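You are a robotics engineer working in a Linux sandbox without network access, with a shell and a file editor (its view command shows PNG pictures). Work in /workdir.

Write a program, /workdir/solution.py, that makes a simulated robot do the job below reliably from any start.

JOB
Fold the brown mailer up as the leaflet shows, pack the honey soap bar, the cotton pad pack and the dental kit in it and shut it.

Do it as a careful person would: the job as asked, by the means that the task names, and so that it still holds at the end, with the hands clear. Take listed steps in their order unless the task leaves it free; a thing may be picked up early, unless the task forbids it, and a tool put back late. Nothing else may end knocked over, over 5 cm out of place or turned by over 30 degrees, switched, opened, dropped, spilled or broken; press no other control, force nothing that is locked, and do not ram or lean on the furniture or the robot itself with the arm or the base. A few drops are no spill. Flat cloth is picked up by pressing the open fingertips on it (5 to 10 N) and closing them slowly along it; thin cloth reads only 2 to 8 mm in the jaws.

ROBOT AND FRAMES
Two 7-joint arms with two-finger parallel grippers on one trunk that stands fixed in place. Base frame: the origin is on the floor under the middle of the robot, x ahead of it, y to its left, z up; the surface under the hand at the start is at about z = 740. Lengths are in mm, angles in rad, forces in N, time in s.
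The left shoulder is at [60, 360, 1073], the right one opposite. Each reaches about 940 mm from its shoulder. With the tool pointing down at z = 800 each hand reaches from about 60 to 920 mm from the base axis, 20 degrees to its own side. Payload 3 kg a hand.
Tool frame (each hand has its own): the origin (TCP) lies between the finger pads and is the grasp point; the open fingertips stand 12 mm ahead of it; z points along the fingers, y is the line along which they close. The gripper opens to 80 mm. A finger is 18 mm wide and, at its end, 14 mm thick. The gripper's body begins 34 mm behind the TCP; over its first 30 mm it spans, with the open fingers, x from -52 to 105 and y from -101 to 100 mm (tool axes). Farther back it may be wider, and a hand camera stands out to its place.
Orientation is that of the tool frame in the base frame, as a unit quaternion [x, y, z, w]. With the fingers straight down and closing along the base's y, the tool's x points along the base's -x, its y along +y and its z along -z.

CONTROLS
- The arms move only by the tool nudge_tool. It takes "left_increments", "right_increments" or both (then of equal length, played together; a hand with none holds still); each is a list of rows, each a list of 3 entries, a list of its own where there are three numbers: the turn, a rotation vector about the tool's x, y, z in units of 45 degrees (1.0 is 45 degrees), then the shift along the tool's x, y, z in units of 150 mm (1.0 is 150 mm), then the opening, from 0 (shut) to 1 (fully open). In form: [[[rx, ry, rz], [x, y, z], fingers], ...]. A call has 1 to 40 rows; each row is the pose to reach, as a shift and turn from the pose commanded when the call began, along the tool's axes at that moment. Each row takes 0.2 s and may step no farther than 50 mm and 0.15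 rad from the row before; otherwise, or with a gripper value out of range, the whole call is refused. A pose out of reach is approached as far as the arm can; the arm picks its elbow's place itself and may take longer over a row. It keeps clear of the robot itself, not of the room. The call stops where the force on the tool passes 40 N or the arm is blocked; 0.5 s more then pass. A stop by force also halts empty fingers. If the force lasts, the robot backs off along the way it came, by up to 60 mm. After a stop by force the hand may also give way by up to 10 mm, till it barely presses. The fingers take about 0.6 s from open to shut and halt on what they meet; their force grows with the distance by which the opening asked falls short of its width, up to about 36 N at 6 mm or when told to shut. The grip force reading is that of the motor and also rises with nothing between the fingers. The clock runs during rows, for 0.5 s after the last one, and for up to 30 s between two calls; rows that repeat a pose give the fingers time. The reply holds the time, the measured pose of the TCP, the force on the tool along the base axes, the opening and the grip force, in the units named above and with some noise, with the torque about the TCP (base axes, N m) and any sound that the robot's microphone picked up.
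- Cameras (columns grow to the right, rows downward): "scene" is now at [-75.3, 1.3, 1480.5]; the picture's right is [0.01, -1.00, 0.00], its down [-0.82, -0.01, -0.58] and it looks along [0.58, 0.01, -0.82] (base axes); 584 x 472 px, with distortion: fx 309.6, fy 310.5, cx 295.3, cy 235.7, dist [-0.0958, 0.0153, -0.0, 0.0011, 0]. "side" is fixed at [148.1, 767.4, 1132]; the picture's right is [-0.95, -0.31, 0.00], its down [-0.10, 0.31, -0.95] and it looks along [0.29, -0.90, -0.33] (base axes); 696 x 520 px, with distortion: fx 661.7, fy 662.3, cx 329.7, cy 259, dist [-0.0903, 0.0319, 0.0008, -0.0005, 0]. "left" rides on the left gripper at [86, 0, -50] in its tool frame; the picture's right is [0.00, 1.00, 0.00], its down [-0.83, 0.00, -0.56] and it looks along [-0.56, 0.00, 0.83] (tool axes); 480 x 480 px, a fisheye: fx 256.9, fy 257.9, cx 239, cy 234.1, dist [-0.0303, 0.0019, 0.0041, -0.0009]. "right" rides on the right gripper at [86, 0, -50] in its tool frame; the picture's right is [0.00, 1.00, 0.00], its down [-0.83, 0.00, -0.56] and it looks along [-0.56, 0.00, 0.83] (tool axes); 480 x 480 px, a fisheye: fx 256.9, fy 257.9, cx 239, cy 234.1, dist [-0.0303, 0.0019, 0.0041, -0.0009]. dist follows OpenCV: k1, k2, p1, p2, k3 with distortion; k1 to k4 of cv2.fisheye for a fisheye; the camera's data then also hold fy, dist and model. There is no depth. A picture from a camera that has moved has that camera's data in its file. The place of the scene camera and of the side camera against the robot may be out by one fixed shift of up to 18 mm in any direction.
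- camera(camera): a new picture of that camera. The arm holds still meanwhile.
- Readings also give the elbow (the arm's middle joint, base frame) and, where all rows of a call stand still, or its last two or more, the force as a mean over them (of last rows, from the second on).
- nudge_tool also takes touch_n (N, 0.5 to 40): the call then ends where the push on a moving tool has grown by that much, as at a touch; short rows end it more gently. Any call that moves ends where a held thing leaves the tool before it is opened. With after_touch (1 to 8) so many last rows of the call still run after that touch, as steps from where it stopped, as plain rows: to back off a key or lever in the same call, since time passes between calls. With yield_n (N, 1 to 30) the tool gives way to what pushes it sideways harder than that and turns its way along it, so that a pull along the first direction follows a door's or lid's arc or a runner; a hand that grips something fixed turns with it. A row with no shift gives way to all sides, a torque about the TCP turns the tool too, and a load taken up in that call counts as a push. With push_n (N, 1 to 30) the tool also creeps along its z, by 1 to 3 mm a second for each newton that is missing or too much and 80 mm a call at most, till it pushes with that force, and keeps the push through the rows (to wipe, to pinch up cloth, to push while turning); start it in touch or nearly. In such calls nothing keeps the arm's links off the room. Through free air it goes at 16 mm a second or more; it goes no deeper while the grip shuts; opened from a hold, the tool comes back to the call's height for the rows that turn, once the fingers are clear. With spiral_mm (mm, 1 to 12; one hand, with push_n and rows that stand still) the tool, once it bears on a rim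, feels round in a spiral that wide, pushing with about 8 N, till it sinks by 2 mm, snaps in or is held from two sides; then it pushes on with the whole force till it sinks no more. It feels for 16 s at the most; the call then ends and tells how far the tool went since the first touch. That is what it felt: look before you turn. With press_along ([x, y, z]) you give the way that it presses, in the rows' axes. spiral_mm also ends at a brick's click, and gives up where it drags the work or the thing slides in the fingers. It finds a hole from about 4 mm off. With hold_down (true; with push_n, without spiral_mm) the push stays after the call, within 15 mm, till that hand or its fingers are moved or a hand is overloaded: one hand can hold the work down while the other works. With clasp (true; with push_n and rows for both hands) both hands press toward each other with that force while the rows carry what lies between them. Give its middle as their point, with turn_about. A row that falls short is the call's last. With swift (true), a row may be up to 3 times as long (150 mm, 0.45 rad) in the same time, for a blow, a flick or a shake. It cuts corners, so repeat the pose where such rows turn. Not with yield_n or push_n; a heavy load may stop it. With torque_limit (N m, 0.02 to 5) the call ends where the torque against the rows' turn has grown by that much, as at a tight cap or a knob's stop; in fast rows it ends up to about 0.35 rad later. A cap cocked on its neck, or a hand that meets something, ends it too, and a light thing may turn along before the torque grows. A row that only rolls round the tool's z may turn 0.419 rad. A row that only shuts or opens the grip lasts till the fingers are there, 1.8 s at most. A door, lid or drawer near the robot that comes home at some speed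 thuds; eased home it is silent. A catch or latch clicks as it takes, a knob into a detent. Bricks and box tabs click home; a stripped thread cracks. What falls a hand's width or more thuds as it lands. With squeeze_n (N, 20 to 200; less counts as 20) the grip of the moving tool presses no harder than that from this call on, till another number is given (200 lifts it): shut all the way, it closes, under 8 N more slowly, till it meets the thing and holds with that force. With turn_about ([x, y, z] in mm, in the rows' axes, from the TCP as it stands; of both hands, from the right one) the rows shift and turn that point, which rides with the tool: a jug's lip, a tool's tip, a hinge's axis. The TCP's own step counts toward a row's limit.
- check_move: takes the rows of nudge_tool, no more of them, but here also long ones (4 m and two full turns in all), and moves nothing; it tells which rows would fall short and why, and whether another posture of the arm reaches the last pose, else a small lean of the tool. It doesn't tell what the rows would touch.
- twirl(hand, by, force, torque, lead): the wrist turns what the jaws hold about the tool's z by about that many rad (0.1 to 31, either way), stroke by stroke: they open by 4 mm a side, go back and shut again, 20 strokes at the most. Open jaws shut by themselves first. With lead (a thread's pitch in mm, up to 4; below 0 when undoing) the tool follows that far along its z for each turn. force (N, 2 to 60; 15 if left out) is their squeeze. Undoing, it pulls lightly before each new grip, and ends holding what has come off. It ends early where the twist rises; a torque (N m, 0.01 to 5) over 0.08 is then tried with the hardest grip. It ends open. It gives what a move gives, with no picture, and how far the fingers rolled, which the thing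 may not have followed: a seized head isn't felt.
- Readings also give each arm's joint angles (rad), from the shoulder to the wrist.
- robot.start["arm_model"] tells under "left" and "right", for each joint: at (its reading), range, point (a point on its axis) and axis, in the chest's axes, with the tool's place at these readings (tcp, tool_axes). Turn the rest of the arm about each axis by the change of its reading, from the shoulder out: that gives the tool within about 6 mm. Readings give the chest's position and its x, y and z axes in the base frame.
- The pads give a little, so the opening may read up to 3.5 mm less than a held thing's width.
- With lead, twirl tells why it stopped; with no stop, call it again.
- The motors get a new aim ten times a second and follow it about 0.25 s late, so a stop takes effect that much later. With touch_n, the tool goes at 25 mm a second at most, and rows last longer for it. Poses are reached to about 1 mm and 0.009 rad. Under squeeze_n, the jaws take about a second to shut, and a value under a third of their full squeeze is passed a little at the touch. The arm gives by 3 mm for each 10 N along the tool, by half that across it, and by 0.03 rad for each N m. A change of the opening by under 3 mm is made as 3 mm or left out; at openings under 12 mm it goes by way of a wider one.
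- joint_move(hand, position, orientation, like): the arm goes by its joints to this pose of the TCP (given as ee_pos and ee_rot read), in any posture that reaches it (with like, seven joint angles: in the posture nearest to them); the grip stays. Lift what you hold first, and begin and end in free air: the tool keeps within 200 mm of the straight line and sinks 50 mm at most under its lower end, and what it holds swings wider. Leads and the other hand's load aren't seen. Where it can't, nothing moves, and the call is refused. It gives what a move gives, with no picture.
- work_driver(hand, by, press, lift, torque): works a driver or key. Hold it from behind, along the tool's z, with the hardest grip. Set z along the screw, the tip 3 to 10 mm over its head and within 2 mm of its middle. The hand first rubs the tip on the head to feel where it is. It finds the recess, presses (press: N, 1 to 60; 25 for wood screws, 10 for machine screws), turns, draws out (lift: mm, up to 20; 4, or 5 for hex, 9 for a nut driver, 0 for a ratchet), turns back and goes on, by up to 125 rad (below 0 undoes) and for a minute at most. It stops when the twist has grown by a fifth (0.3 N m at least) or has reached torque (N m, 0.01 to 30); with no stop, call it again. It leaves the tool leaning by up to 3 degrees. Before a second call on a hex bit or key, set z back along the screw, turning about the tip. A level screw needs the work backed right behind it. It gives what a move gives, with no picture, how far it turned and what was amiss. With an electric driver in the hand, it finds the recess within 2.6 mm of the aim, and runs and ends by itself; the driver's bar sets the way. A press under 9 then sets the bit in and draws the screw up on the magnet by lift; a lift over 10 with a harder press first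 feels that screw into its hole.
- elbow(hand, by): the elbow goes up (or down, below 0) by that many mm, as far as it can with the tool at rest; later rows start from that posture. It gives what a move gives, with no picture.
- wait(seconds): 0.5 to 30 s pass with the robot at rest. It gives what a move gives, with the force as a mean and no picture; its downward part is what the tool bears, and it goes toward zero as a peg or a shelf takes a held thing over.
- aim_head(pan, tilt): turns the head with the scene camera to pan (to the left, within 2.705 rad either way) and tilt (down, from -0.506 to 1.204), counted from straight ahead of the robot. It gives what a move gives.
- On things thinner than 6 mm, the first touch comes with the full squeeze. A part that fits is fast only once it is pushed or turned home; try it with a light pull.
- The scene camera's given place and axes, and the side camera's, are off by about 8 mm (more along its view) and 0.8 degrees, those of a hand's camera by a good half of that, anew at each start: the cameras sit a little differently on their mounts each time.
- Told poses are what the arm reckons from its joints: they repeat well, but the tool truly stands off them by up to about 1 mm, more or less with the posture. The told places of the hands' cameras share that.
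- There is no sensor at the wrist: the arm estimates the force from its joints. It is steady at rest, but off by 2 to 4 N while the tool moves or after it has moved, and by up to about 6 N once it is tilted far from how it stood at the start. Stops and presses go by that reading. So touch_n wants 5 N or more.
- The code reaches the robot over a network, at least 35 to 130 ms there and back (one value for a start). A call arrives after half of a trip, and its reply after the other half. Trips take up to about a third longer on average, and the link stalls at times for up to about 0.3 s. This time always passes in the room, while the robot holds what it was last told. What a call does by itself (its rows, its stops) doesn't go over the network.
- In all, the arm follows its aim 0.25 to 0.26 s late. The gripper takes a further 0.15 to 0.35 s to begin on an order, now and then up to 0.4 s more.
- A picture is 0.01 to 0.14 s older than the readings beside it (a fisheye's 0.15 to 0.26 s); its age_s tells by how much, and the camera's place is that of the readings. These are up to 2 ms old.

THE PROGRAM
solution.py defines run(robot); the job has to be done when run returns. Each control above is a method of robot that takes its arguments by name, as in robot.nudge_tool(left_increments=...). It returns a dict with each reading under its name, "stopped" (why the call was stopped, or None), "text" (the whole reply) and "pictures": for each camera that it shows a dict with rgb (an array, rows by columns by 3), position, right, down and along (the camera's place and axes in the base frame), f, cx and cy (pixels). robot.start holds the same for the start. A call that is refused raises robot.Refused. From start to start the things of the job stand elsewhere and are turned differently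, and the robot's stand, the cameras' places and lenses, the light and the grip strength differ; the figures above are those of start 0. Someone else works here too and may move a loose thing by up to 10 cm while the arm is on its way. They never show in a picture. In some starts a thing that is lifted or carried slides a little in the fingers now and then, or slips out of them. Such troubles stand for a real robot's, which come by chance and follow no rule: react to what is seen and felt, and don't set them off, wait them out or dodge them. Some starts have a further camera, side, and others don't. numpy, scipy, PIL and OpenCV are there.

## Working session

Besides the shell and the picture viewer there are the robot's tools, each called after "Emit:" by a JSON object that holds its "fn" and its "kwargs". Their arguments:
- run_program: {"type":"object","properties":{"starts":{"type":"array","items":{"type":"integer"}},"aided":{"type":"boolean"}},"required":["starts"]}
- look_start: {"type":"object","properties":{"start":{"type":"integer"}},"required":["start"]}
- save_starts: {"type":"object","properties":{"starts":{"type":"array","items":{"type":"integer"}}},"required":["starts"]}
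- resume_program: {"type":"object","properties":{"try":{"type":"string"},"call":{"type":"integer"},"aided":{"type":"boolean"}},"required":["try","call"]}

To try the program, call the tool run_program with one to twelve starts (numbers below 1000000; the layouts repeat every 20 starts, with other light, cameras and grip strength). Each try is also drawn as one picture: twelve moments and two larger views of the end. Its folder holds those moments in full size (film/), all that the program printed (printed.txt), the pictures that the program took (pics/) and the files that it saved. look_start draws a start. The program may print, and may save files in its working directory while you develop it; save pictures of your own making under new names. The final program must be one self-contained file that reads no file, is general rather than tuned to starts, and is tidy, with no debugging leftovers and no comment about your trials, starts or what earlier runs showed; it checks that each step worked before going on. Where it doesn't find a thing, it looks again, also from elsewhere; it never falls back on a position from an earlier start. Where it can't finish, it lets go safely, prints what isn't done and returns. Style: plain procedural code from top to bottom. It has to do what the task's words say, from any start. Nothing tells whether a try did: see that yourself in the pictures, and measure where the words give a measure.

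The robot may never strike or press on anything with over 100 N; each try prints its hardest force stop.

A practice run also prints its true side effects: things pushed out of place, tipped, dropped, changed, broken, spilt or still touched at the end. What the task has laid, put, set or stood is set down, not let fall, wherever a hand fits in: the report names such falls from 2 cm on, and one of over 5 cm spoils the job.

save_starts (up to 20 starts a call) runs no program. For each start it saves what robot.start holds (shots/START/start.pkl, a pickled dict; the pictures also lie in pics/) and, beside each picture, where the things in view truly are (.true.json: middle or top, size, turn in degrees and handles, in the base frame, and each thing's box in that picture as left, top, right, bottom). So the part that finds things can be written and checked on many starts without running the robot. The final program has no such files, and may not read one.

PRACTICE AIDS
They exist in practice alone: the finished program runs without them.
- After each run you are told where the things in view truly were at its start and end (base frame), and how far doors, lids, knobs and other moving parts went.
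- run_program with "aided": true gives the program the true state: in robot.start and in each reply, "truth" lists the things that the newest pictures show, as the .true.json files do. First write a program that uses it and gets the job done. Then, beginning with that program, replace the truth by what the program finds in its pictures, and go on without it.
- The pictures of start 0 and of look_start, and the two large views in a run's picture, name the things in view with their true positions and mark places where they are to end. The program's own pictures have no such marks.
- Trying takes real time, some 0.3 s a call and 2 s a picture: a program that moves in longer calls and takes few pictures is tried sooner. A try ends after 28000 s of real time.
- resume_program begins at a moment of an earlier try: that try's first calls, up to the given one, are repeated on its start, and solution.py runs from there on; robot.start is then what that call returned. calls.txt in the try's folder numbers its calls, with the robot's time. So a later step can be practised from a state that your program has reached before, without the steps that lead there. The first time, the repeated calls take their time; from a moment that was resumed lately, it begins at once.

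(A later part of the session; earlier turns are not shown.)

Emit:
{"fn": "run_program", "kwargs": {"starts": [25,26,28,34,37,42,40,41,56,27,32,23], "aided": true}}

```text
start 25: the program ran to its end; ended at 764 s after 344 calls; force stops 0; side effects: none; picture: runs/077_start25/film.png
truly, at the start (base frame, mm): brown mailer middle [519.0, -173.0, 741.0], turned -116.0 degrees; honey soap bar middle [422.0, 258.0, 753.0], turned -107.0 degrees; brown mailer inside top [522.0, -175.0, 743.0], turned -116.0 degrees; cotton pad pack middle [496.0, 220.0, 752.0], turned -113.0 degrees; dental kit middle [562.0, 187.0, 752.0], turned -119.0 degrees; brown mailer lid middle [679.0, -253.0, 741.0], turned to -0.0 degrees (shut 90.0, open 0.0); brown mailer back wall middle [600.0, -213.0, 741.0], turned to -0.0 degrees (shut 90.0, open 0.0); welcome goods tray middle [489.0, 224.0, 744.0], turned -117.0 degrees; brown mailer left lid wing middle [728.0, -153.0, 741.0], turned to 0.0 degrees (shut 90.0, open 0.0); brown mailer left back ear middle [652.0, -105.0, 741.0], turned to 0.0 degrees (shut 90.0, open 0.0); mailer leaflet middle [902.0, -175.0, 873.0], turned -78.0 degrees; brown mailer tuck flap middle [754.0, -290.0, 741.0], turned to -0.0 degrees (shut 90.0, open 0.0); brown mailer right lid wing middle [629.0, -352.0, 741.0], turned to 0.0 degrees (shut 90.0, open 0.0); brown mailer right back ear middle [544.0, -320.0, 741.0], turned to 0.0 degrees (shut 90.0, open 0.0); brown mailer left outer wall middle [577.0, -56.0, 741.0], turned to -0.0 degrees (shut 90.0, open 0.0); brown mailer left wall top middle [593.0, -24.0, 741.0], turned to 0.0 degrees (shut 90.0, open 0.0)
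truly, at the end (base frame, mm): brown mailer middle [440.0, -131.0, 741.0], turned -86.0 degrees; honey soap bar middle [422.0, 258.0, 753.0], turned -107.0 degrees; brown mailer inside top [444.0, -131.0, 743.0], turned -86.0 degrees; cotton pad pack middle [474.0, -168.0, 751.0], turned -86.0 degrees; dental kit middle [430.0, -128.0, 751.0], turned -86.0 degrees; brown mailer left lid wing middle [528.0, -13.0, 848.0], turned to -1.1 degrees (shut 90.0, open 0.0); brown mailer left wall top middle [433.0, -36.0, 807.0], turned to 87.7 degrees (shut 90.0, open 0.0); brown mailer right lid wing middle [545.0, -234.0, 848.0], turned to -1.2 degrees (shut 90.0, open 0.0); brown mailer right wall top middle [448.0, -226.0, 807.0], turned to 88.5 degrees (shut 90.0, open 0.0); brown mailer left outer wall middle [433.0, -33.0, 774.0], turned to 89.6 degrees (shut 90.0, open 0.0); brown mailer right front ear middle [416.0, -229.0, 773.0], turned to 89.5 degrees (shut 90.0, open 0.0); brown mailer left inner wall middle [433.0, -40.0, 775.0], turned to 91.7 degrees (shut 90.0, open 0.0); brown mailer right outer wall middle [448.0, -229.0, 774.0], turned to 89.6 degrees (shut 90.0, open 0.0); brown mailer left front ear middle [401.0, -39.0, 773.0], turned to 89.5 degrees (shut 90.0, open 0.0); brown mailer left back ear middle [465.0, -34.0, 773.0], turned to 89.5 degrees (shut 90.0, open 0.0); brown mailer right inner wall middle [447.0, -222.0, 775.0], turned to 90.9 degrees (shut 90.0, open 0.0)
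truly, parts that move: brown mailer lid turns from 90 (shut) to 0 (open) degrees: -0 at the start, -72.1 to 3.7 on the way, -41.3 at the end; brown mailer back wall turns from 90 (shut) to 0 (open) degrees: -0 at the start, -0 to 138 on the way, 89.3 at the end; brown mailer left lid wing turns from 90 (shut) to 0 (open) degrees: 0 at the start, -1.2 to 0.2 on the way, -1.1 at the end; brown mailer left back ear turns from 90 (shut) to 0 (open) degrees: 0 at the start, -0.7 to 158.6 on the way, 89.5 at the end; brown mailer tuck flap turns from 90 (shut) to 0 (open) degrees: -0 at the start, -0 to 89.8 on the way, 51.8 at the end; brown mailer right lid wing turns from 90 (shut) to 0 (open) degrees: 0 at the start, -1.3 to 0.6 on the way, -1.2 at the end; brown mailer right back ear turns from 90 (shut) to 0 (open) degrees: 0 at the start, 0 to 159.7 on the way, 89.5 at the end; brown mailer left outer wall turns from 90 (shut) to 0 (open) degrees: -0 at the start, -2.5 to 90.4 on the way, 89.6 at the end

start 26: the program ran to its end; ended at 220 s after 100 calls; force stops 0; side effects: none; picture: runs/077_start26/film.png
truly, at the start (base frame, mm): brown mailer middle [553.0, -139.0, 741.0], turned -65.0 degrees; honey soap bar middle [607.0, 151.0, 753.0], turned 36.0 degrees; brown mailer inside top [556.0, -138.0, 743.0], turned -65.0 degrees; cotton pad pack middle [570.0, 225.0, 752.0], turned 29.0 degrees; dental kit middle [538.0, 292.0, 752.0], turned 24.0 degrees; brown mailer right wall top middle [624.0, -290.0, 741.0], turned to 0.0 degrees (shut 90.0, open 0.0); brown mailer right outer wall middle [608.0, -258.0, 741.0], turned to -0.0 degrees (shut 90.0, open 0.0); brown mailer right inner wall middle [639.0, -322.0, 741.0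], turned to 0.0 degrees (shut 90.0, open 0.0); brown mailer right back ear middle [684.0, -211.0, 741.0], turned to 0.0 degrees (shut 90.0, open 0.0); brown mailer right front ear middle [524.0, -286.0, 741.0], turned to -0.0 degrees (shut 90.0, open 0.0); brown mailer right lid wing middle [762.0, -164.0, 741.0], turned to 0.0 degrees (shut 90.0, open 0.0); brown mailer back wall middle [634.0, -101.0, 741.0], turned to -0.0 degrees (shut 90.0, open 0.0); brown mailer front wall middle [471.0, -178.0, 741.0], turned to 0.0 degrees (shut 90.0, open 0.0); brown mailer lid middle [714.0, -63.0, 741.0], turned to -0.0 degrees (shut 90.0, open 0.0); welcome goods tray middle [574.0, 218.0, 744.0], turned 26.0 degrees; mailer leaflet middle [956.0, -130.0, 873.0], turned -88.0 degrees
truly, at the end (base frame, mm): brown mailer middle [556.0, -138.0, 741.0], turned -65.0 degrees; honey soap bar middle [607.0, 151.0, 753.0], turned 36.0 degrees; brown mailer inside top [560.0, -137.0, 743.0], turned -65.0 degrees; cotton pad pack middle [570.0, 225.0, 752.0], turned 29.0 degrees; dental kit middle [538.0, 292.0, 752.0], turned 24.0 degrees; brown mailer right front ear middle [529.0, -285.0, 750.0], turned to -0.0 degrees (shut 90.0, open 0.0); brown mailer left inner wall middle [470.0, 44.0, 742.0], turned to -0.0 degrees (shut 90.0, open 0.0); brown mailer left wall top middle [485.0, 13.0, 742.0], turned to -0.0 degrees (shut 90.0, open 0.0); brown mailer left back ear middle [585.0, 9.0, 742.0], turned to 0.0 degrees (shut 90.0, open 0.0); welcome goods tray middle [574.0, 218.0, 744.0], turned 26.0 degrees; brown mailer left outer wall middle [500.0, -20.0, 742.0], turned to 0.3 degrees (shut 90.0, open 0.0); brown mailer right inner wall middle [642.0, -321.0, 742.0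], turned to -0.0 degrees (shut 90.0, open 0.0); brown mailer right wall top middle [627.0, -289.0, 742.0], turned to -0.0 degrees (shut 90.0, open 0.0); brown mailer right outer wall middle [612.0, -257.0, 742.0], turned to 0.3 degrees (shut 90.0, open 0.0); brown mailer left lid wing middle [670.0, 38.0, 742.0], turned to 0.0 degrees (shut 90.0, open 0.0); brown mailer left front ear middle [426.0, -67.0, 750.0], turned to -0.0 degrees (shut 90.0, open 0.0)
truly, parts that move: brown mailer right wall top turns from 90 (shut) to 0 (open) degrees: 0 at the start, 0 to 0 on the way, -0 at the end; brown mailer right outer wall turns from 90 (shut) to 0 (open) degrees: -0 at the start, -0 to 0.7 on the way, 0.3 at the end; brown mailer right inner wall turns from 90 (shut) to 0 (open) degrees: 0 at the start, 0 to 0 on the way, -0 at the end; brown mailer right back ear turns from 90 (shut) to 0 (open) degrees: 0 at the start, 0 to 0 on the way, 0 at the end; brown mailer right front ear turns from 90 (shut) to 0 (open) degrees: -0 at the start, -0 to -0 on the way, -0 at the end; brown mailer right lid wing turns from 90 (shut) to 0 (open) degrees: 0 at the start, 0 to 0 on the way, 0 at the end; brown mailer back wall turns from 90 (shut) to 0 (open) degrees: -0 at the start, -0 to 0.6 on the way, -0 at the end; brown mailer front wall turns from 90 (shut) to 0 (open) degrees: 0 at the start, 0 to 42 on the way, 16.6 at the end

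start 28: the program ran to its end; ended at 916 s after 341 calls; force stops 0; side effects: none; picture: runs/077_start28/film.png
truly, at the start (base frame, mm): brown mailer middle [452.0, -193.0, 741.0], turned -95.0 degrees; honey soap bar middle [455.0, 147.0, 753.0], turned -77.0 degrees; brown mailer inside top [456.0, -193.0, 743.0], turned -95.0 degrees; cotton pad pack middle [538.0, 152.0, 752.0], turned -83.0 degrees; dental kit middle [612.0, 157.0, 752.0], turned -89.0 degrees; brown mailer back wall middle [542.0, -201.0, 741.0], turned to -0.0 degrees (shut 90.0, open 0.0); brown mailer lid middle [630.0, -209.0, 741.0], turned to -0.0 degrees (shut 90.0, open 0.0); brown mailer left back ear middle [551.0, -81.0, 741.0], turned to 0.0 degrees (shut 90.0, open 0.0); brown mailer right back ear middle [529.0, -321.0, 741.0], turned to 0.0 degrees (shut 90.0, open 0.0); brown mailer left outer wall middle [464.0, -62.0, 741.0], turned to -0.0 degrees (shut 90.0, open 0.0); brown mailer left lid wing middle [640.0, -98.0, 741.0], turned to 0.0 degrees (shut 90.0, open 0.0); brown mailer right outer wall middle [440.0, -323.0, 741.0], turned to -0.0 degrees (shut 90.0, open 0.0); brown mailer right lid wing middle [620.0, -320.0, 741.0], turned to 0.0 degrees (shut 90.0, open 0.0); brown mailer front wall middle [363.0, -185.0, 741.0], turned to 0.0 degrees (shut 90.0, open 0.0); brown mailer left wall top middle [467.0, -27.0, 741.0], turned to 0.0 degrees (shut 90.0, open 0.0); brown mailer right wall top middle [437.0, -359.0, 741.0], turned to 0.0 degrees (shut 90.0, open 0.0)
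truly, at the end (base frame, mm): brown mailer middle [430.0, -116.0, 741.0], turned -86.0 degrees; honey soap bar middle [459.0, -76.0, 752.0], turned -85.0 degrees; brown mailer inside top [434.0, -115.0, 743.0], turned -86.0 degrees; cotton pad pack middle [462.0, -158.0, 751.0], turned -86.0 degrees; dental kit middle [418.0, -113.0, 751.0], turned -91.0 degrees; brown mailer left wall top middle [423.0, -21.0, 807.0], turned to 87.5 degrees (shut 90.0, open 0.0); brown mailer right wall top middle [436.0, -211.0, 807.0], turned to 89.0 degrees (shut 90.0, open 0.0); brown mailer right front ear middle [404.0, -213.0, 773.0], turned to 89.5 degrees (shut 90.0, open 0.0); brown mailer left outer wall middle [423.0, -17.0, 774.0], turned to 89.6 degrees (shut 90.0, open 0.0); brown mailer right outer wall middle [436.0, -214.0, 774.0], turned to 89.6 degrees (shut 90.0, open 0.0); brown mailer left lid wing middle [425.0, -30.0, 780.0], turned to 92.3 degrees (shut 90.0, open 0.0); brown mailer right lid wing middle [437.0, -202.0, 780.0], turned to 91.7 degrees (shut 90.0, open 0.0); brown mailer left front ear middle [391.0, -23.0, 773.0], turned to 89.5 degrees (shut 90.0, open 0.0); brown mailer left inner wall middle [423.0, -25.0, 775.0], turned to 91.8 degrees (shut 90.0, open 0.0); brown mailer right inner wall middle [436.0, -207.0, 775.0], turned to 90.3 degrees (shut 90.0, open 0.0); brown mailer left back ear middle [455.0, -19.0, 772.0], turned to 89.5 degrees (shut 90.0, open 0.0)
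truly, parts that move: brown mailer back wall turns from 90 (shut) to 0 (open) degrees: -0 at the start, -0 to 137.6 on the way, 90.9 at the end; brown mailer lid turns from 90 (shut) to 0 (open) degrees: -0 at the start, -73.8 to 91.5 on the way, 91.5 at the end; brown mailer left back ear turns from 90 (shut) to 0 (open) degrees: 0 at the start, -0.3 to 159.3 on the way, 89.5 at the end; brown mailer right back ear turns from 90 (shut) to 0 (open) degrees: 0 at the start, 0 to 160.5 on the way, 89.5 at the end; brown mailer left outer wall turns from 90 (shut) to 0 (open) degrees: -0 at the start, -2.5 to 90.2 on the way, 89.6 at the end; brown mailer left lid wing turns from 90 (shut) to 0 (open) degrees: 0 at the start, -1.2 to 155.7 on the way, 92.3 at the end; brown mailer right outer wall turns from 90 (shut) to 0 (open) degrees: -0 at the start, -0 to 90.3 on the way, 89.6 at the end; brown mailer right lid wing turns from 90 (shut) to 0 (open) degrees: 0 at the start, -0.9 to 155 on the way, 91.7 at the end

start 34: the program ran to its end; ended at 916 s after 347 calls; force stops 0; side effects: none; picture: runs/077_start34/film.png
truly, at the start (base frame, mm): brown mailer middle [459.0, -182.0, 741.0], turned -101.0 degrees; honey soap bar middle [459.0, 252.0, 753.0], turned -118.0 degrees; brown mailer inside top [462.0, -183.0, 743.0], turned -101.0 degrees; cotton pad pack middle [525.0, 201.0, 752.0], turned -124.0 degrees; dental kit middle [583.0, 156.0, 752.0], turned -130.0 degrees; welcome goods tray middle [518.0, 206.0, 744.0], turned -128.0 degrees; brown mailer back wall middle [547.0, -200.0, 741.0], turned to -0.0 degrees (shut 90.0, open 0.0); thread tape reel middle [862.0, 407.0, 762.0], turned -90.0 degrees; brown mailer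 right back ear middle [522.0, -318.0, 741.0], turned to 0.0 degrees (shut 90.0, open 0.0); thread tape reel middle [860.0, 410.0, 747.0], turned -90.0 degrees; brown mailer lid middle [634.0, -217.0, 741.0], turned to -0.0 degrees (shut 90.0, open 0.0); brown mailer right outer wall middle [433.0, -311.0, 741.0], turned to -0.0 degrees (shut 90.0, open 0.0); brown mailer left back ear middle [569.0, -81.0, 741.0], turned to 0.0 degrees (shut 90.0, open 0.0); brown mailer front wall middle [371.0, -165.0, 741.0], turned to 0.0 degrees (shut 90.0, open 0.0); brown mailer right lid wing middle [613.0, -326.0, 741.0], turned to 0.0 degrees (shut 90.0, open 0.0); brown mailer left outer wall middle [484.0, -54.0, 741.0], turned to -0.0 degrees (shut 90.0, open 0.0)
truly, at the end (base frame, mm): brown mailer middle [431.0, -125.0, 741.0], turned -85.0 degrees; honey soap bar middle [452.0, -87.0, 752.0], turned -83.0 degrees; brown mailer inside top [435.0, -124.0, 743.0], turned -85.0 degrees; cotton pad pack middle [465.0, -166.0, 751.0], turned -83.0 degrees; dental kit middle [419.0, -125.0, 751.0], turned -83.0 degrees; brown mailer left wall top middle [422.0, -30.0, 807.0], turned to 88.7 degrees (shut 90.0, open 0.0); brown mailer right wall top middle [439.0, -220.0, 807.0], turned to 88.5 degrees (shut 90.0, open 0.0); brown mailer left outer wall middle [421.0, -27.0, 774.0], turned to 89.6 degrees (shut 90.0, open 0.0); brown mailer right front ear middle [407.0, -223.0, 773.0], turned to 89.5 degrees (shut 90.0, open 0.0); brown mailer left lid wing middle [424.0, -39.0, 780.0], turned to 91.5 degrees (shut 90.0, open 0.0); brown mailer right outer wall middle [440.0, -223.0, 774.0], turned to 89.6 degrees (shut 90.0, open 0.0); brown mailer left inner wall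 middle [422.0, -34.0, 775.0], turned to 90.7 degrees (shut 90.0, open 0.0); brown mailer right lid wing middle [440.0, -210.0, 780.0], turned to 93.4 degrees (shut 90.0, open 0.0); brown mailer left front ear middle [390.0, -33.0, 773.0], turned to 89.5 degrees (shut 90.0, open 0.0); brown mailer right inner wall middle [439.0, -216.0, 775.0], turned to 90.8 degrees (shut 90.0, open 0.0); brown mailer left back ear middle [453.0, -27.0, 772.0], turned to 89.5 degrees (shut 90.0, open 0.0)
truly, parts that move: brown mailer back wall turns from 90 (shut) to 0 (open) degrees: -0 at the start, -0 to 137.9 on the way, 90.9 at the end; brown mailer right back ear turns from 90 (shut) to 0 (open) degrees: 0 at the start, 0 to 159.9 on the way, 89.5 at the end; brown mailer lid turns from 90 (shut) to 0 (open) degrees: -0 at the start, -73.4 to 91.5 on the way, 91.5 at the end; brown mailer right outer wall turns from 90 (shut) to 0 (open) degrees: -0 at the start, -0 to 90.3 on the way, 89.6 at the end; brown mailer left back ear turns from 90 (shut) to 0 (open) degrees: 0 at the start, -0.5 to 159 on the way, 89.5 at the end; brown mailer front wall turns from 90 (shut) to 0 (open) degrees: 0 at the start, -37.8 to 117.7 on the way, 89.4 at the end; brown mailer right lid wing turns from 90 (shut) to 0 (open) degrees: 0 at the start, -0.8 to 157.4 on the way, 93.4 at the end; brown mailer left outer wall turns from 90 (shut) to 0 (open) degrees: -0 at the start, -2.5 to 89.8 on the way, 89.6 at the end

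start 37: the program ran to its end; ended at 945 s after 349 calls; force stops 1, the hardest at 40 N; side effects: none; picture: runs/077_start37/film.png
truly, at the start (base frame, mm): brown mailer middle [493.0, -246.0, 741.0], turned -80.0 degrees; honey soap bar middle [609.0, 173.0, 753.0], turned 116.0 degrees; brown mailer inside top [497.0, -245.0, 743.0], turned -80.0 degrees; cotton pad pack middle [529.0, 151.0, 752.0], turned 109.0 degrees; dental kit middle [457.0, 131.0, 752.0], turned 103.0 degrees; welcome goods tray middle [537.0, 153.0, 744.0], turned 106.0 degrees; brown mailer front wall middle [404.0, -261.0, 741.0], turned to 0.0 degrees (shut 90.0, open 0.0); brown mailer left outer wall middle [471.0, -116.0, 741.0], turned to -0.0 degrees (shut 90.0, open 0.0); brown mailer left front ear middle [385.0, -142.0, 741.0], turned to -0.0 degrees (shut 90.0, open 0.0); brown mailer back wall middle [582.0, -231.0, 741.0], turned to -0.0 degrees (shut 90.0, open 0.0); brown mailer left wall top middle [465.0, -81.0, 741.0], turned to 0.0 degrees (shut 90.0, open 0.0); brown mailer left back ear middle [560.0, -112.0, 741.0], turned to 0.0 degrees (shut 90.0, open 0.0); brown mailer left inner wall middle [459.0, -46.0, 741.0], turned to 0.0 degrees (shut 90.0, open 0.0); brown mailer right outer wall middle [514.0, -375.0, 741.0], turned to -0.0 degrees (shut 90.0, open 0.0); brown mailer right front ear middle [425.0, -379.0, 741.0], turned to -0.0 degrees (shut 90.0, open 0.0); brown mailer right back ear middle [600.0, -350.0, 741.0], turned to 0.0 degrees (shut 90.0, open 0.0)
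truly, at the end (base frame, mm): brown mailer middle [429.0, -115.0, 741.0], turned -86.0 degrees; honey soap bar middle [459.0, -77.0, 752.0], turned 94.0 degrees; brown mailer inside top [433.0, -115.0, 743.0], turned -86.0 degrees; cotton pad pack middle [462.0, -158.0, 751.0], turned 94.0 degrees; dental kit middle [421.0, -116.0, 751.0], turned 94.0 degrees; brown mailer left wall top middle [422.0, -20.0, 807.0], turned to 84.2 degrees (shut 90.0, open 0.0); brown mailer right wall top middle [435.0, -210.0, 807.0], turned to 89.9 degrees (shut 90.0, open 0.0); brown mailer left outer wall middle [422.0, -17.0, 774.0], turned to 89.6 degrees (shut 90.0, open 0.0); brown mailer left lid wing middle [424.0, -30.0, 780.0], turned to 92.8 degrees (shut 90.0, open 0.0); brown mailer right front ear middle [403.0, -212.0, 773.0], turned to 89.5 degrees (shut 90.0, open 0.0); brown mailer right outer wall middle [435.0, -214.0, 774.0], turned to 89.6 degrees (shut 90.0, open 0.0); brown mailer left inner wall middle [422.0, -24.0, 775.0], turned to 95.1 degrees (shut 90.0, open 0.0); brown mailer left front ear middle [390.0, -23.0, 773.0], turned to 89.5 degrees (shut 90.0, open 0.0); brown mailer right lid wing middle [436.0, -201.0, 780.0], turned to 91.9 degrees (shut 90.0, open 0.0); brown mailer right inner wall middle [435.0, -206.0, 775.0], turned to 89.5 degrees (shut 90.0, open 0.0); brown mailer left back ear middle [453.0, -18.0, 772.0], turned to 89.5 degrees (shut 90.0, open 0.0)
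truly, parts that move: brown mailer front wall turns from 90 (shut) to 0 (open) degrees: 0 at the start, -38.2 to 120.1 on the way, 89.4 at the end; brown mailer left outer wall turns from 90 (shut) to 0 (open) degrees: -0 at the start, -2.7 to 90.3 on the way, 89.6 at the end; brown mailer left front ear turns from 90 (shut) to 0 (open) degrees: -0 at the start, -0 to 157.7 on the way, 89.5 at the end; brown mailer back wall turns from 90 (shut) to 0 (open) degrees: -0 at the start, -0 to 138.1 on the way, 90.9 at the end; brown mailer left wall top turns from 90 (shut) to 0 (open) degrees: 0 at the start, 0 to 98 on the way, 84.2 at the end; brown mailer left back ear turns from 90 (shut) to 0 (open) degrees: 0 at the start, -0.5 to 159.2 on the way, 89.5 at the end; brown mailer left inner wall turns from 90 (shut) to 0 (open) degrees: 0 at the start, 0 to 104.9 on the way, 95.1 at the end; brown mailer right outer wall turns from 90 (shut) to 0 (open) degrees: -0 at the start, -0.1 to 90 on the way, 89.6 at the end

start 42: the program ran to its end; ended at 841 s after 365 calls; force stops 1, the hardest at 40 N; side effects: none; picture: runs/077_start42/film.png
truly, at the start (base frame, mm): brown mailer middle [403.0, -296.0, 741.0], turned -85.0 degrees; honey soap bar middle [514.0, 89.0, 753.0], turned 104.0 degrees; brown mailer inside top [407.0, -296.0, 743.0], turned -85.0 degrees; cotton pad pack middle [431.0, 82.0, 752.0], turned 98.0 degrees; dental kit middle [357.0, 77.0, 752.0], turned 92.0 degrees; brown mailer right back ear middle [502.0, -408.0, 741.0], turned to 0.0 degrees (shut 90.0, open 0.0); brown mailer right lid wing middle [591.0, -390.0, 741.0], turned to 0.0 degrees (shut 90.0, open 0.0); brown mailer back wall middle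 [492.0, -288.0, 741.0], turned to -0.0 degrees (shut 90.0, open 0.0); brown mailer lid middle [580.0, -280.0, 741.0], turned to -0.0 degrees (shut 90.0, open 0.0); brown mailer right outer wall middle [415.0, -427.0, 741.0], turned to -0.0 degrees (shut 90.0, open 0.0); brown mailer right wall top middle [418.0, -463.0, 741.0], turned to 0.0 degrees (shut 90.0, open 0.0); brown mailer right inner wall middle [422.0, -498.0, 741.0], turned to 0.0 degrees (shut 90.0, open 0.0); brown mailer tuck flap middle [665.0, -272.0, 741.0], turned to -0.0 degrees (shut 90.0, open 0.0); brown mailer right front ear middle [326.0, -425.0, 741.0], turned to -0.0 degrees (shut 90.0, open 0.0); brown mailer left lid wing middle [570.0, -169.0, 741.0], turned to 0.0 degrees (shut 90.0, open 0.0); brown mailer left back ear middle [480.0, -168.0, 741.0], turned to 0.0 degrees (shut 90.0, open 0.0)
truly, at the end (base frame, mm): brown mailer middle [419.0, -229.0, 741.0], turned -86.0 degrees; honey soap bar middle [450.0, -193.0, 752.0], turned 94.0 degrees; brown mailer inside top [423.0, -229.0, 743.0], turned -86.0 degrees; cotton pad pack middle [500.0, 77.0, 752.0], turned 93.0 degrees; dental kit middle [412.0, -226.0, 751.0], turned 95.0 degrees; brown mailer left lid wing middle [508.0, -112.0, 848.0], turned to -1.0 degrees (shut 90.0, open 0.0); brown mailer right lid wing middle [523.0, -334.0, 848.0], turned to -1.0 degrees (shut 90.0, open 0.0); brown mailer left wall top middle [413.0, -135.0, 807.0], turned to 83.4 degrees (shut 90.0, open 0.0); brown mailer right wall top middle [426.0, -324.0, 807.0], turned to 89.9 degrees (shut 90.0, open 0.0); brown mailer left outer wall middle [413.0, -131.0, 774.0], turned to 89.6 degrees (shut 90.0, open 0.0); brown mailer right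 front ear middle [394.0, -327.0, 773.0], turned to 89.5 degrees (shut 90.0, open 0.0); brown mailer right outer wall middle [426.0, -328.0, 774.0], turned to 89.6 degrees (shut 90.0, open 0.0); brown mailer left inner wall middle [413.0, -138.0, 775.0], turned to 95.9 degrees (shut 90.0, open 0.0); brown mailer left front ear middle [381.0, -137.0, 773.0], turned to 89.5 degrees (shut 90.0, open 0.0); brown mailer right inner wall middle [426.0, -321.0, 775.0], turned to 89.5 degrees (shut 90.0, open 0.0); brown mailer left back ear middle [445.0, -132.0, 773.0], turned to 89.5 degrees (shut 90.0, open 0.0)
truly, parts that move: brown mailer right back ear turns from 90 (shut) to 0 (open) degrees: 0 at the start, 0 to 160 on the way, 89.5 at the end; brown mailer right lid wing turns from 90 (shut) to 0 (open) degrees: 0 at the start, -1.1 to 0.6 on the way, -1 at the end; brown mailer back wall turns from 90 (shut) to 0 (open) degrees: -0 at the start, -0 to 137.4 on the way, 89.4 at the end; brown mailer lid turns from 90 (shut) to 0 (open) degrees: -0 at the start, -72.6 to 3 on the way, -41.8 at the end; brown mailer right outer wall turns from 90 (shut) to 0 (open) degrees: -0 at the start, -0.1 to 90 on the way, 89.6 at the end; brown mailer right wall top turns from 90 (shut) to 0 (open) degrees: 0 at the start, 0 to 97.9 on the way, 89.9 at the end; brown mailer right inner wall turns from 90 (shut) to 0 (open) degrees: 0 at the start, 0 to 105.4 on the way, 89.5 at the end; brown mailer tuck flap turns from 90 (shut) to 0 (open) degrees: -0 at the start, -1.1 to 90.2 on the way, 52.1 at the end

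start 40: the program ran to its end; ended at 317 s after 128 calls; force stops 1, the hardest at 40 N; side effects: none; picture: runs/077_start40/film.png
truly, at the start (base frame, mm): brown mailer middle [403.0, -194.0, 741.0], turned -76.0 degrees; honey soap bar middle [544.0, 147.0, 753.0], turned 45.0 degrees; brown mailer inside top [407.0, -193.0, 743.0], turned -76.0 degrees; cotton pad pack middle [496.0, 215.0, 752.0], turned 38.0 degrees; dental kit middle [453.0, 276.0, 752.0], turned 32.0 degrees; brown mailer right lid wing middle [604.0, -258.0, 741.0], turned to 0.0 degrees (shut 90.0, open 0.0); brown mailer right back ear middle [519.0, -289.0, 741.0], turned to 0.0 degrees (shut 90.0, open 0.0); welcome goods tray middle [500.0, 209.0, 744.0], turned 35.0 degrees; brown mailer lid middle [576.0, -150.0, 741.0], turned to -0.0 degrees (shut 90.0, open 0.0); brown mailer back wall middle [491.0, -172.0, 741.0], turned to -0.0 degrees (shut 90.0, open 0.0); brown mailer tuck flap middle [658.0, -129.0, 741.0], turned to -0.0 degrees (shut 90.0, open 0.0); brown mailer right outer wall middle [436.0, -321.0, 741.0], turned to -0.0 degrees (shut 90.0, open 0.0); mailer leaflet middle [835.0, -217.0, 873.0], turned -96.0 degrees; brown mailer right wall top middle [444.0, -356.0, 741.0], turned to 0.0 degrees (shut 90.0, open 0.0); brown mailer right inner wall middle [453.0, -390.0, 741.0], turned to 0.0 degrees (shut 90.0, open 0.0); brown mailer left lid wing middle [549.0, -43.0, 741.0], turned to 0.0 degrees (shut 90.0, open 0.0)
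truly, at the end (base frame, mm): brown mailer middle [404.0, -194.0, 742.0], turned -76.0 degrees; honey soap bar middle [544.0, 147.0, 753.0], turned 45.0 degrees; brown mailer inside top [407.0, -193.0, 743.0], turned -76.0 degrees; cotton pad pack middle [496.0, 215.0, 752.0], turned 38.0 degrees; dental kit middle [453.0, 276.0, 752.0], turned 32.0 degrees; brown mailer left inner wall middle [353.0, 2.0, 742.0], turned to -0.0 degrees (shut 90.0, open 0.0); brown mailer left wall top middle [362.0, -33.0, 742.0], turned to -0.0 degrees (shut 90.0, open 0.0); brown mailer right inner wall middle [454.0, -390.0, 742.0], turned to -0.0 degrees (shut 90.0, open 0.0); brown mailer right front ear middle [348.0, -333.0, 742.0], turned to -0.0 degrees (shut 90.0, open 0.0); brown mailer right wall top middle [445.0, -356.0, 742.0], turned to -0.0 degrees (shut 90.0, open 0.0); brown mailer left outer wall middle [371.0, -67.0, 742.0], turned to 0.0 degrees (shut 90.0, open 0.0); brown mailer right outer wall middle [436.0, -321.0, 742.0], turned to 0.1 degrees (shut 90.0, open 0.0); brown mailer left back ear middle [460.0, -56.0, 742.0], turned to 0.0 degrees (shut 90.0, open 0.0); brown mailer left front ear middle [288.0, -99.0, 742.0], turned to -0.0 degrees (shut 90.0, open 0.0); brown mailer left lid wing middle [549.0, -42.0, 742.0], turned to 0.0 degrees (shut 90.0, open 0.0); welcome goods tray middle [500.0, 209.0, 744.0], turned 35.0 degrees
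truly, parts that move: brown mailer right lid wing turns from 90 (shut) to 0 (open) degrees: 0 at the start, 0 to 0 on the way, 0 at the end; brown mailer right back ear turns from 90 (shut) to 0 (open) degrees: 0 at the start, 0 to 0 on the way, 0 at the end; brown mailer lid turns from 90 (shut) to 0 (open) degrees: -0 at the start, -0 to -0 on the way, 0 at the end; brown mailer back wall turns from 90 (shut) to 0 (open) degrees: -0 at the start, -0 to 0.1 on the way, -0 at the end; brown mailer tuck flap turns from 90 (shut) to 0 (open) degrees: -0 at the start, -0 to -0 on the way, -0 at the end; brown mailer right outer wall turns from 90 (shut) to 0 (open) degrees: -0 at the start, -0 to 0.1 on the way, 0.1 at the end; brown mailer right wall top turns from 90 (shut) to 0 (open) degrees: 0 at the start, 0 to 0 on the way, -0 at the end; brown mailer right inner wall turns from 90 (shut) to 0 (open) degrees: 0 at the start, 0 to 0 on the way, -0 at the end

start 41: the program ran to its end; ended at 825 s after 372 calls; force stops 0; side effects: none; picture: runs/077_start41/film.png
truly, at the start (base frame, mm): brown mailer middle [409.0, -166.0, 741.0], turned -62.0 degrees; honey soap bar middle [533.0, 259.0, 753.0], turned 152.0 degrees; brown mailer inside top [412.0, -164.0, 743.0], turned -62.0 degrees; cotton pad pack middle [482.0, 193.0, 752.0], turned 145.0 degrees; dental kit middle [436.0, 135.0, 752.0], turned 139.0 degrees; brown mailer right back ear middle [543.0, -231.0, 741.0], turned to 0.0 degrees (shut 90.0, open 0.0); brown mailer right wall top middle [486.0, -313.0, 741.0], turned to 0.0 degrees (shut 90.0, open 0.0); brown mailer right inner wall middle [502.0, -345.0, 741.0], turned to 0.0 degrees (shut 90.0, open 0.0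); brown mailer right outer wall middle [469.0, -282.0, 741.0], turned to -0.0 degrees (shut 90.0, open 0.0); brown mailer right lid wing middle [618.0, -181.0, 741.0], turned to 0.0 degrees (shut 90.0, open 0.0); brown mailer back wall middle [488.0, -124.0, 741.0], turned to -0.0 degrees (shut 90.0, open 0.0); welcome goods tray middle [487.0, 200.0, 744.0], turned 142.0 degrees; brown mailer right front ear middle [386.0, -314.0, 741.0], turned to -0.0 degrees (shut 90.0, open 0.0); brown mailer lid middle [567.0, -83.0, 741.0], turned to -0.0 degrees (shut 90.0, open 0.0); brown mailer tuck flap middle [642.0, -43.0, 741.0], turned to -0.0 degrees (shut 90.0, open 0.0); mailer leaflet middle [851.0, -134.0, 873.0], turned -70.0 degrees
truly, at the end (base frame, mm): brown mailer middle [449.0, -171.0, 741.0], turned -86.0 degrees; honey soap bar middle [505.0, 247.0, 753.0], turned 152.0 degrees; brown mailer inside top [453.0, -171.0, 743.0], turned -86.0 degrees; cotton pad pack middle [482.0, 193.0, 752.0], turned 145.0 degrees; dental kit middle [440.0, -170.0, 751.0], turned -86.0 degrees; brown mailer left lid wing middle [539.0, -54.0, 847.0], turned to -1.3 degrees (shut 90.0, open 0.0); brown mailer right lid wing middle [553.0, -276.0, 847.0], turned to -0.7 degrees (shut 90.0, open 0.0); brown mailer left wall top middle [443.0, -76.0, 807.0], turned to 87.6 degrees (shut 90.0, open 0.0); brown mailer right wall top middle [456.0, -266.0, 807.0], turned to 88.8 degrees (shut 90.0, open 0.0); brown mailer left outer wall middle [443.0, -73.0, 774.0], turned to 89.6 degrees (shut 90.0, open 0.0); brown mailer right front ear middle [424.0, -268.0, 773.0], turned to 89.5 degrees (shut 90.0, open 0.0); brown mailer right outer wall middle [456.0, -269.0,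 774.0], turned to 89.6 degrees (shut 90.0, open 0.0); brown mailer left inner wall middle [443.0, -80.0, 775.0], turned to 91.8 degrees (shut 90.0, open 0.0); brown mailer left front ear middle [411.0, -78.0, 773.0], turned to 89.5 degrees (shut 90.0, open 0.0); brown mailer right inner wall middle [455.0, -262.0, 775.0], turned to 90.6 degrees (shut 90.0, open 0.0); brown mailer left back ear middle [475.0, -74.0, 773.0], turned to 89.5 degrees (shut 90.0, open 0.0)
truly, parts that move: brown mailer right back ear turns from 90 (shut) to 0 (open) degrees: 0 at the start, 0 to 159.9 on the way, 89.5 at the end; brown mailer right wall top turns from 90 (shut) to 0 (open) degrees: 0 at the start, 0 to 98.1 on the way, 88.8 at the end; brown mailer right inner wall turns from 90 (shut) to 0 (open) degrees: 0 at the start, 0 to 108.4 on the way, 90.6 at the end; brown mailer right outer wall turns from 90 (shut) to 0 (open) degrees: -0 at the start, -0 to 90.3 on the way, 89.6 at the end; brown mailer right lid wing turns from 90 (shut) to 0 (open) degrees: 0 at the start, -0.7 to 0.4 on the way, -0.7 at the end; brown mailer back wall turns from 90 (shut) to 0 (open) degrees: -0 at the start, -0 to 137.7 on the way, 89.4 at the end; brown mailer right front ear turns from 90 (shut) to 0 (open) degrees: -0 at the start, -0 to 159.4 on the way, 89.5 at the end; brown mailer lid turns from 90 (shut) to 0 (open) degrees: -0 at the start, -73.2 to 2.8 on the way, -42.4 at the end

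start 56: the program ran to its end; ended at 302 s after 122 calls; force stops 0; side effects: none; picture: runs/077_start56/film.png
truly, at the start (base frame, mm): brown mailer middle [506.0, -288.0, 741.0], turned -90.0 degrees; honey soap bar middle [456.0, 165.0, 753.0], turned -173.0 degrees; brown mailer inside top [510.0, -288.0, 743.0], turned -90.0 degrees; cotton pad pack middle [451.0, 82.0, 752.0], turned 180.0 degrees; dental kit middle [447.0, 8.0, 752.0], turned 174.0 degrees; brown mailer right back ear middle [595.0, -409.0, 741.0], turned to 0.0 degrees (shut 90.0, open 0.0); brown mailer right outer wall middle [506.0, -419.0, 741.0], turned to -0.0 degrees (shut 90.0, open 0.0); brown mailer right wall top middle [506.0, -455.0, 741.0], turned to 0.0 degrees (shut 90.0, open 0.0); brown mailer back wall middle [596.0, -288.0, 741.0], turned to -0.0 degrees (shut 90.0, open 0.0); brown mailer right lid wing middle [685.0, -399.0, 741.0], turned to 0.0 degrees (shut 90.0, open 0.0); brown mailer right inner wall middle [506.0, -490.0, 741.0], turned to 0.0 degrees (shut 90.0, open 0.0); brown mailer lid middle [685.0, -288.0, 741.0], turned to -0.0 degrees (shut 90.0, open 0.0); brown mailer right front ear middle [418.0, -409.0, 741.0], turned to -0.0 degrees (shut 90.0, open 0.0); brown mailer front wall middle [416.0, -288.0, 741.0], turned to 0.0 degrees (shut 90.0, open 0.0); brown mailer tuck flap middle [769.0, -288.0, 741.0], turned to -0.0 degrees (shut 90.0, open 0.0); brown mailer left back ear middle [595.0, -168.0, 741.0], turned to 0.0 degrees (shut 90.0, open 0.0)
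truly, at the end (base frame, mm): brown mailer middle [509.0, -289.0, 742.0], turned -90.0 degrees; honey soap bar middle [456.0, 165.0, 753.0], turned -173.0 degrees; brown mailer inside top [513.0, -289.0, 743.0], turned -90.0 degrees; cotton pad pack middle [451.0, 82.0, 752.0], turned 180.0 degrees; dental kit middle [447.0, 8.0, 752.0], turned 174.0 degrees; brown mailer right inner wall middle [510.0, -491.0, 742.0], turned to -0.0 degrees (shut 90.0, open 0.0); brown mailer left inner wall middle [507.0, -87.0, 742.0], turned to -0.0 degrees (shut 90.0, open 0.0); brown mailer right wall top middle [510.0, -456.0, 742.0], turned to -0.0 degrees (shut 90.0, open 0.0); brown mailer left wall top middle [507.0, -122.0, 742.0], turned to -0.0 degrees (shut 90.0, open 0.0); brown mailer right outer wall middle [509.0, -420.0, 742.0], turned to 0.4 degrees (shut 90.0, open 0.0); brown mailer left outer wall middle [508.0, -158.0, 742.0], turned to 0.2 degrees (shut 90.0, open 0.0); brown mailer right front ear middle [421.0, -410.0, 742.0], turned to 0.0 degrees (shut 90.0, open 0.0); brown mailer left front ear middle [419.0, -169.0, 742.0], turned to 0.0 degrees (shut 90.0, open 0.0); welcome goods tray middle [452.0, 90.0, 744.0], turned 177.0 degrees; brown mailer left back ear middle [596.0, -168.0, 742.0], turned to 0.0 degrees (shut 90.0, open 0.0); brown mailer right back ear middle [598.0, -409.0, 742.0], turned to 0.0 degrees (shut 90.0, open 0.0)
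truly, parts that move: brown mailer right back ear turns from 90 (shut) to 0 (open) degrees: 0 at the start, 0 to 0 on the way, 0 at the end; brown mailer right outer wall turns from 90 (shut) to 0 (open) degrees: -0 at the start, -0 to 0.4 on the way, 0.4 at the end; brown mailer right wall top turns from 90 (shut) to 0 (open) degrees: 0 at the start, 0 to 0 on the way, -0 at the end; brown mailer back wall turns from 90 (shut) to 0 (open) degrees: -0 at the start, -0 to 0.5 on the way, -0 at the end; brown mailer right lid wing turns from 90 (shut) to 0 (open) degrees: 0 at the start, 0 to 0 on the way, 0 at the end; brown mailer right inner wall turns from 90 (shut) to 0 (open) degrees: 0 at the start, 0 to 0 on the way, -0 at the end; brown mailer lid turns from 90 (shut) to 0 (open) degrees: -0 at the start, -0 to 0.1 on the way, 0.1 at the end; brown mailer right front ear turns from 90 (shut) to 0 (open) degrees: -0 at the start, -0 to -0 on the way, 0 at the end

start 27: the program ran to its end; ended at 1073 s after 439 calls; force stops 0; side effects: none; picture: runs/077_start27/film.png
truly, at the start (base frame, mm): brown mailer middle [587.0, -199.0, 741.0], turned 142.0 degrees; honey soap bar middle [506.0, 230.0, 753.0], turned 171.0 degrees; brown mailer inside top [584.0, -202.0, 743.0], turned 142.0 degrees; cotton pad pack middle [479.0, 151.0, 752.0], turned 164.0 degrees; dental kit middle [455.0, 81.0, 752.0], turned 158.0 degrees; brown mailer back wall middle [531.0, -270.0, 741.0], turned to -0.0 degrees (shut 90.0, open 0.0); brown mailer lid middle [477.0, -340.0, 741.0], turned to -0.0 degrees (shut 90.0, open 0.0); welcome goods tray middle [482.0, 159.0, 744.0], turned 161.0 degrees; brown mailer left back ear middle [627.0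, -343.0, 741.0], turned to 0.0 degrees (shut 90.0, open 0.0); brown mailer left lid wing middle [564.0, -408.0, 741.0], turned to 0.0 degrees (shut 90.0, open 0.0); brown mailer right back ear middle [437.0, -195.0, 741.0], turned to 0.0 degrees (shut 90.0, open 0.0); brown mailer left outer wall middle [690.0, -280.0, 741.0], turned to -0.0 degrees (shut 90.0, open 0.0); brown mailer tuck flap middle [425.0, -407.0, 741.0], turned to -0.0 degrees (shut 90.0, open 0.0); brown mailer right lid wing middle [389.0, -272.0, 741.0], turned to 0.0 degrees (shut 90.0, open 0.0); brown mailer left wall top middle [718.0, -302.0, 741.0], turned to 0.0 degrees (shut 90.0, open 0.0); brown mailer right outer wall middle [484.0, -118.0, 741.0], turned to -0.0 degrees (shut 90.0, open 0.0)
truly, at the end (base frame, mm): brown mailer middle [424.0, -118.0, 741.0], turned -86.0 degrees; honey soap bar middle [452.0, -82.0, 752.0], turned -86.0 degrees; brown mailer inside top [428.0, -118.0, 743.0], turned -86.0 degrees; cotton pad pack middle [459.0, -161.0, 751.0], turned -86.0 degrees; dental kit middle [416.0, -120.0, 751.0], turned -86.0 degrees; brown mailer left wall top middle [417.0, -23.0, 807.0], turned to 86.2 degrees (shut 90.0, open 0.0); brown mailer right wall top middle [432.0, -213.0, 807.0], turned to 89.9 degrees (shut 90.0, open 0.0); brown mailer left outer wall middle [417.0, -20.0, 774.0], turned to 89.6 degrees (shut 90.0, open 0.0); brown mailer left lid wing middle [419.0, -32.0, 780.0], turned to 92.7 degrees (shut 90.0, open 0.0); brown mailer right front ear middle [400.0, -215.0, 773.0], turned to 89.5 degrees (shut 90.0, open 0.0); brown mailer left inner wall middle [417.0, -27.0, 775.0], turned to 93.2 degrees (shut 90.0, open 0.0); brown mailer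 left front ear middle [385.0, -26.0, 773.0], turned to 89.5 degrees (shut 90.0, open 0.0); brown mailer right outer wall middle [432.0, -216.0, 774.0], turned to 89.6 degrees (shut 90.0, open 0.0); brown mailer right lid wing middle [432.0, -204.0, 780.0], turned to 92.3 degrees (shut 90.0, open 0.0); brown mailer left back ear middle [448.0, -21.0, 772.0], turned to 89.5 degrees (shut 90.0, open 0.0); brown mailer right inner wall middle [431.0, -209.0, 775.0], turned to 89.5 degrees (shut 90.0, open 0.0)
truly, parts that move: brown mailer back wall turns from 90 (shut) to 0 (open) degrees: -0 at the start, -0 to 138.1 on the way, 90.9 at the end; brown mailer lid turns from 90 (shut) to 0 (open) degrees: -0 at the start, -72.4 to 91.5 on the way, 91.5 at the end; brown mailer left back ear turns from 90 (shut) to 0 (open) degrees: 0 at the start, -0.8 to 158.1 on the way, 89.5 at the end; brown mailer left lid wing turns from 90 (shut) to 0 (open) degrees: 0 at the start, -1 to 156.6 on the way, 92.7 at the end; brown mailer right back ear turns from 90 (shut) to 0 (open) degrees: 0 at the start, 0 to 159.5 on the way, 89.5 at the end; brown mailer left outer wall turns from 90 (shut) to 0 (open) degrees: -0 at the start, -2.6 to 90 on the way, 89.6 at the end; brown mailer tuck flap turns from 90 (shut) to 0 (open) degrees: -0 at the start, -1.1 to 121.7 on the way, 88.1 at the end; brown mailer right lid wing turns from 90 (shut) to 0 (open) degrees: 0 at the start, -1.1 to 156.2 on the way, 92.3 at the end

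start 32: the program ran to its end; ended at 982 s after 379 calls; force stops 0; side effects: none; picture: runs/077_start32/film.png
truly, at the start (base frame, mm): brown mailer middle [475.0, -120.0, 741.0], turned 143.0 degrees; honey soap bar middle [503.0, 227.0, 753.0], turned 82.0 degrees; brown mailer inside top [473.0, -123.0, 743.0], turned 143.0 degrees; cotton pad pack middle [424.0, 254.0, 752.0], turned 75.0 degrees; dental kit middle [354.0, 277.0, 752.0], turned 69.0 degrees; welcome goods tray middle [432.0, 251.0, 744.0], turned 72.0 degrees; brown mailer left front ear middle [625.0, -122.0, 741.0], turned to -0.0 degrees (shut 90.0, open 0.0); brown mailer front wall middle [530.0, -48.0, 741.0], turned to 0.0 degrees (shut 90.0, open 0.0); brown mailer left outer wall middle [580.0, -199.0, 741.0], turned to -0.0 degrees (shut 90.0, open 0.0); brown mailer left wall top middle [608.0, -221.0, 741.0], turned to 0.0 degrees (shut 90.0, open 0.0); brown mailer right front ear middle [433.0, 24.0, 741.0], turned to -0.0 degrees (shut 90.0, open 0.0); brown mailer left inner wall middle [636.0, -242.0, 741.0], turned to 0.0 degrees (shut 90.0, open 0.0); brown mailer left back ear middle [518.0, -263.0, 741.0], turned to 0.0 degrees (shut 90.0, open 0.0); mailer leaflet middle [860.0, -120.0, 873.0], turned -111.0 degrees; brown mailer back wall middle [421.0, -191.0, 741.0], turned to -0.0 degrees (shut 90.0, open 0.0); brown mailer right inner wall middle [315.0, 3.0, 741.0], turned to 0.0 degrees (shut 90.0, open 0.0)
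truly, at the end (base frame, mm): brown mailer middle [441.0, -126.0, 741.0], turned -86.0 degrees; honey soap bar middle [465.0, -81.0, 752.0], turned 93.0 degrees; brown mailer inside top [445.0, -126.0, 743.0], turned -86.0 degrees; cotton pad pack middle [472.0, -165.0, 751.0], turned 94.0 degrees; dental kit middle [430.0, -124.0, 751.0], turned 94.0 degrees; brown mailer left wall top middle [434.0, -31.0, 807.0], turned to 88.8 degrees (shut 90.0, open 0.0); brown mailer right wall top middle [447.0, -221.0, 807.0], turned to 85.6 degrees (shut 90.0, open 0.0); brown mailer left outer wall middle [434.0, -28.0, 774.0], turned to 89.6 degrees (shut 90.0, open 0.0); brown mailer right front ear middle [415.0, -223.0, 773.0], turned to 89.5 degrees (shut 90.0, open 0.0); brown mailer right outer wall middle [447.0, -225.0, 774.0], turned to 89.6 degrees (shut 90.0, open 0.0); brown mailer left lid wing middle [436.0, -40.0, 780.0], turned to 92.4 degrees (shut 90.0, open 0.0); brown mailer right lid wing middle [448.0, -212.0, 780.0], turned to 92.2 degrees (shut 90.0, open 0.0); brown mailer left front ear middle [402.0, -33.0, 773.0], turned to 89.5 degrees (shut 90.0, open 0.0); brown mailer left inner wall middle [434.0, -35.0, 775.0], turned to 90.5 degrees (shut 90.0, open 0.0); brown mailer right inner wall middle [447.0, -217.0, 775.0], turned to 93.8 degrees (shut 90.0, open 0.0); brown mailer left back ear middle [466.0, -29.0, 772.0], turned to 89.5 degrees (shut 90.0, open 0.0)
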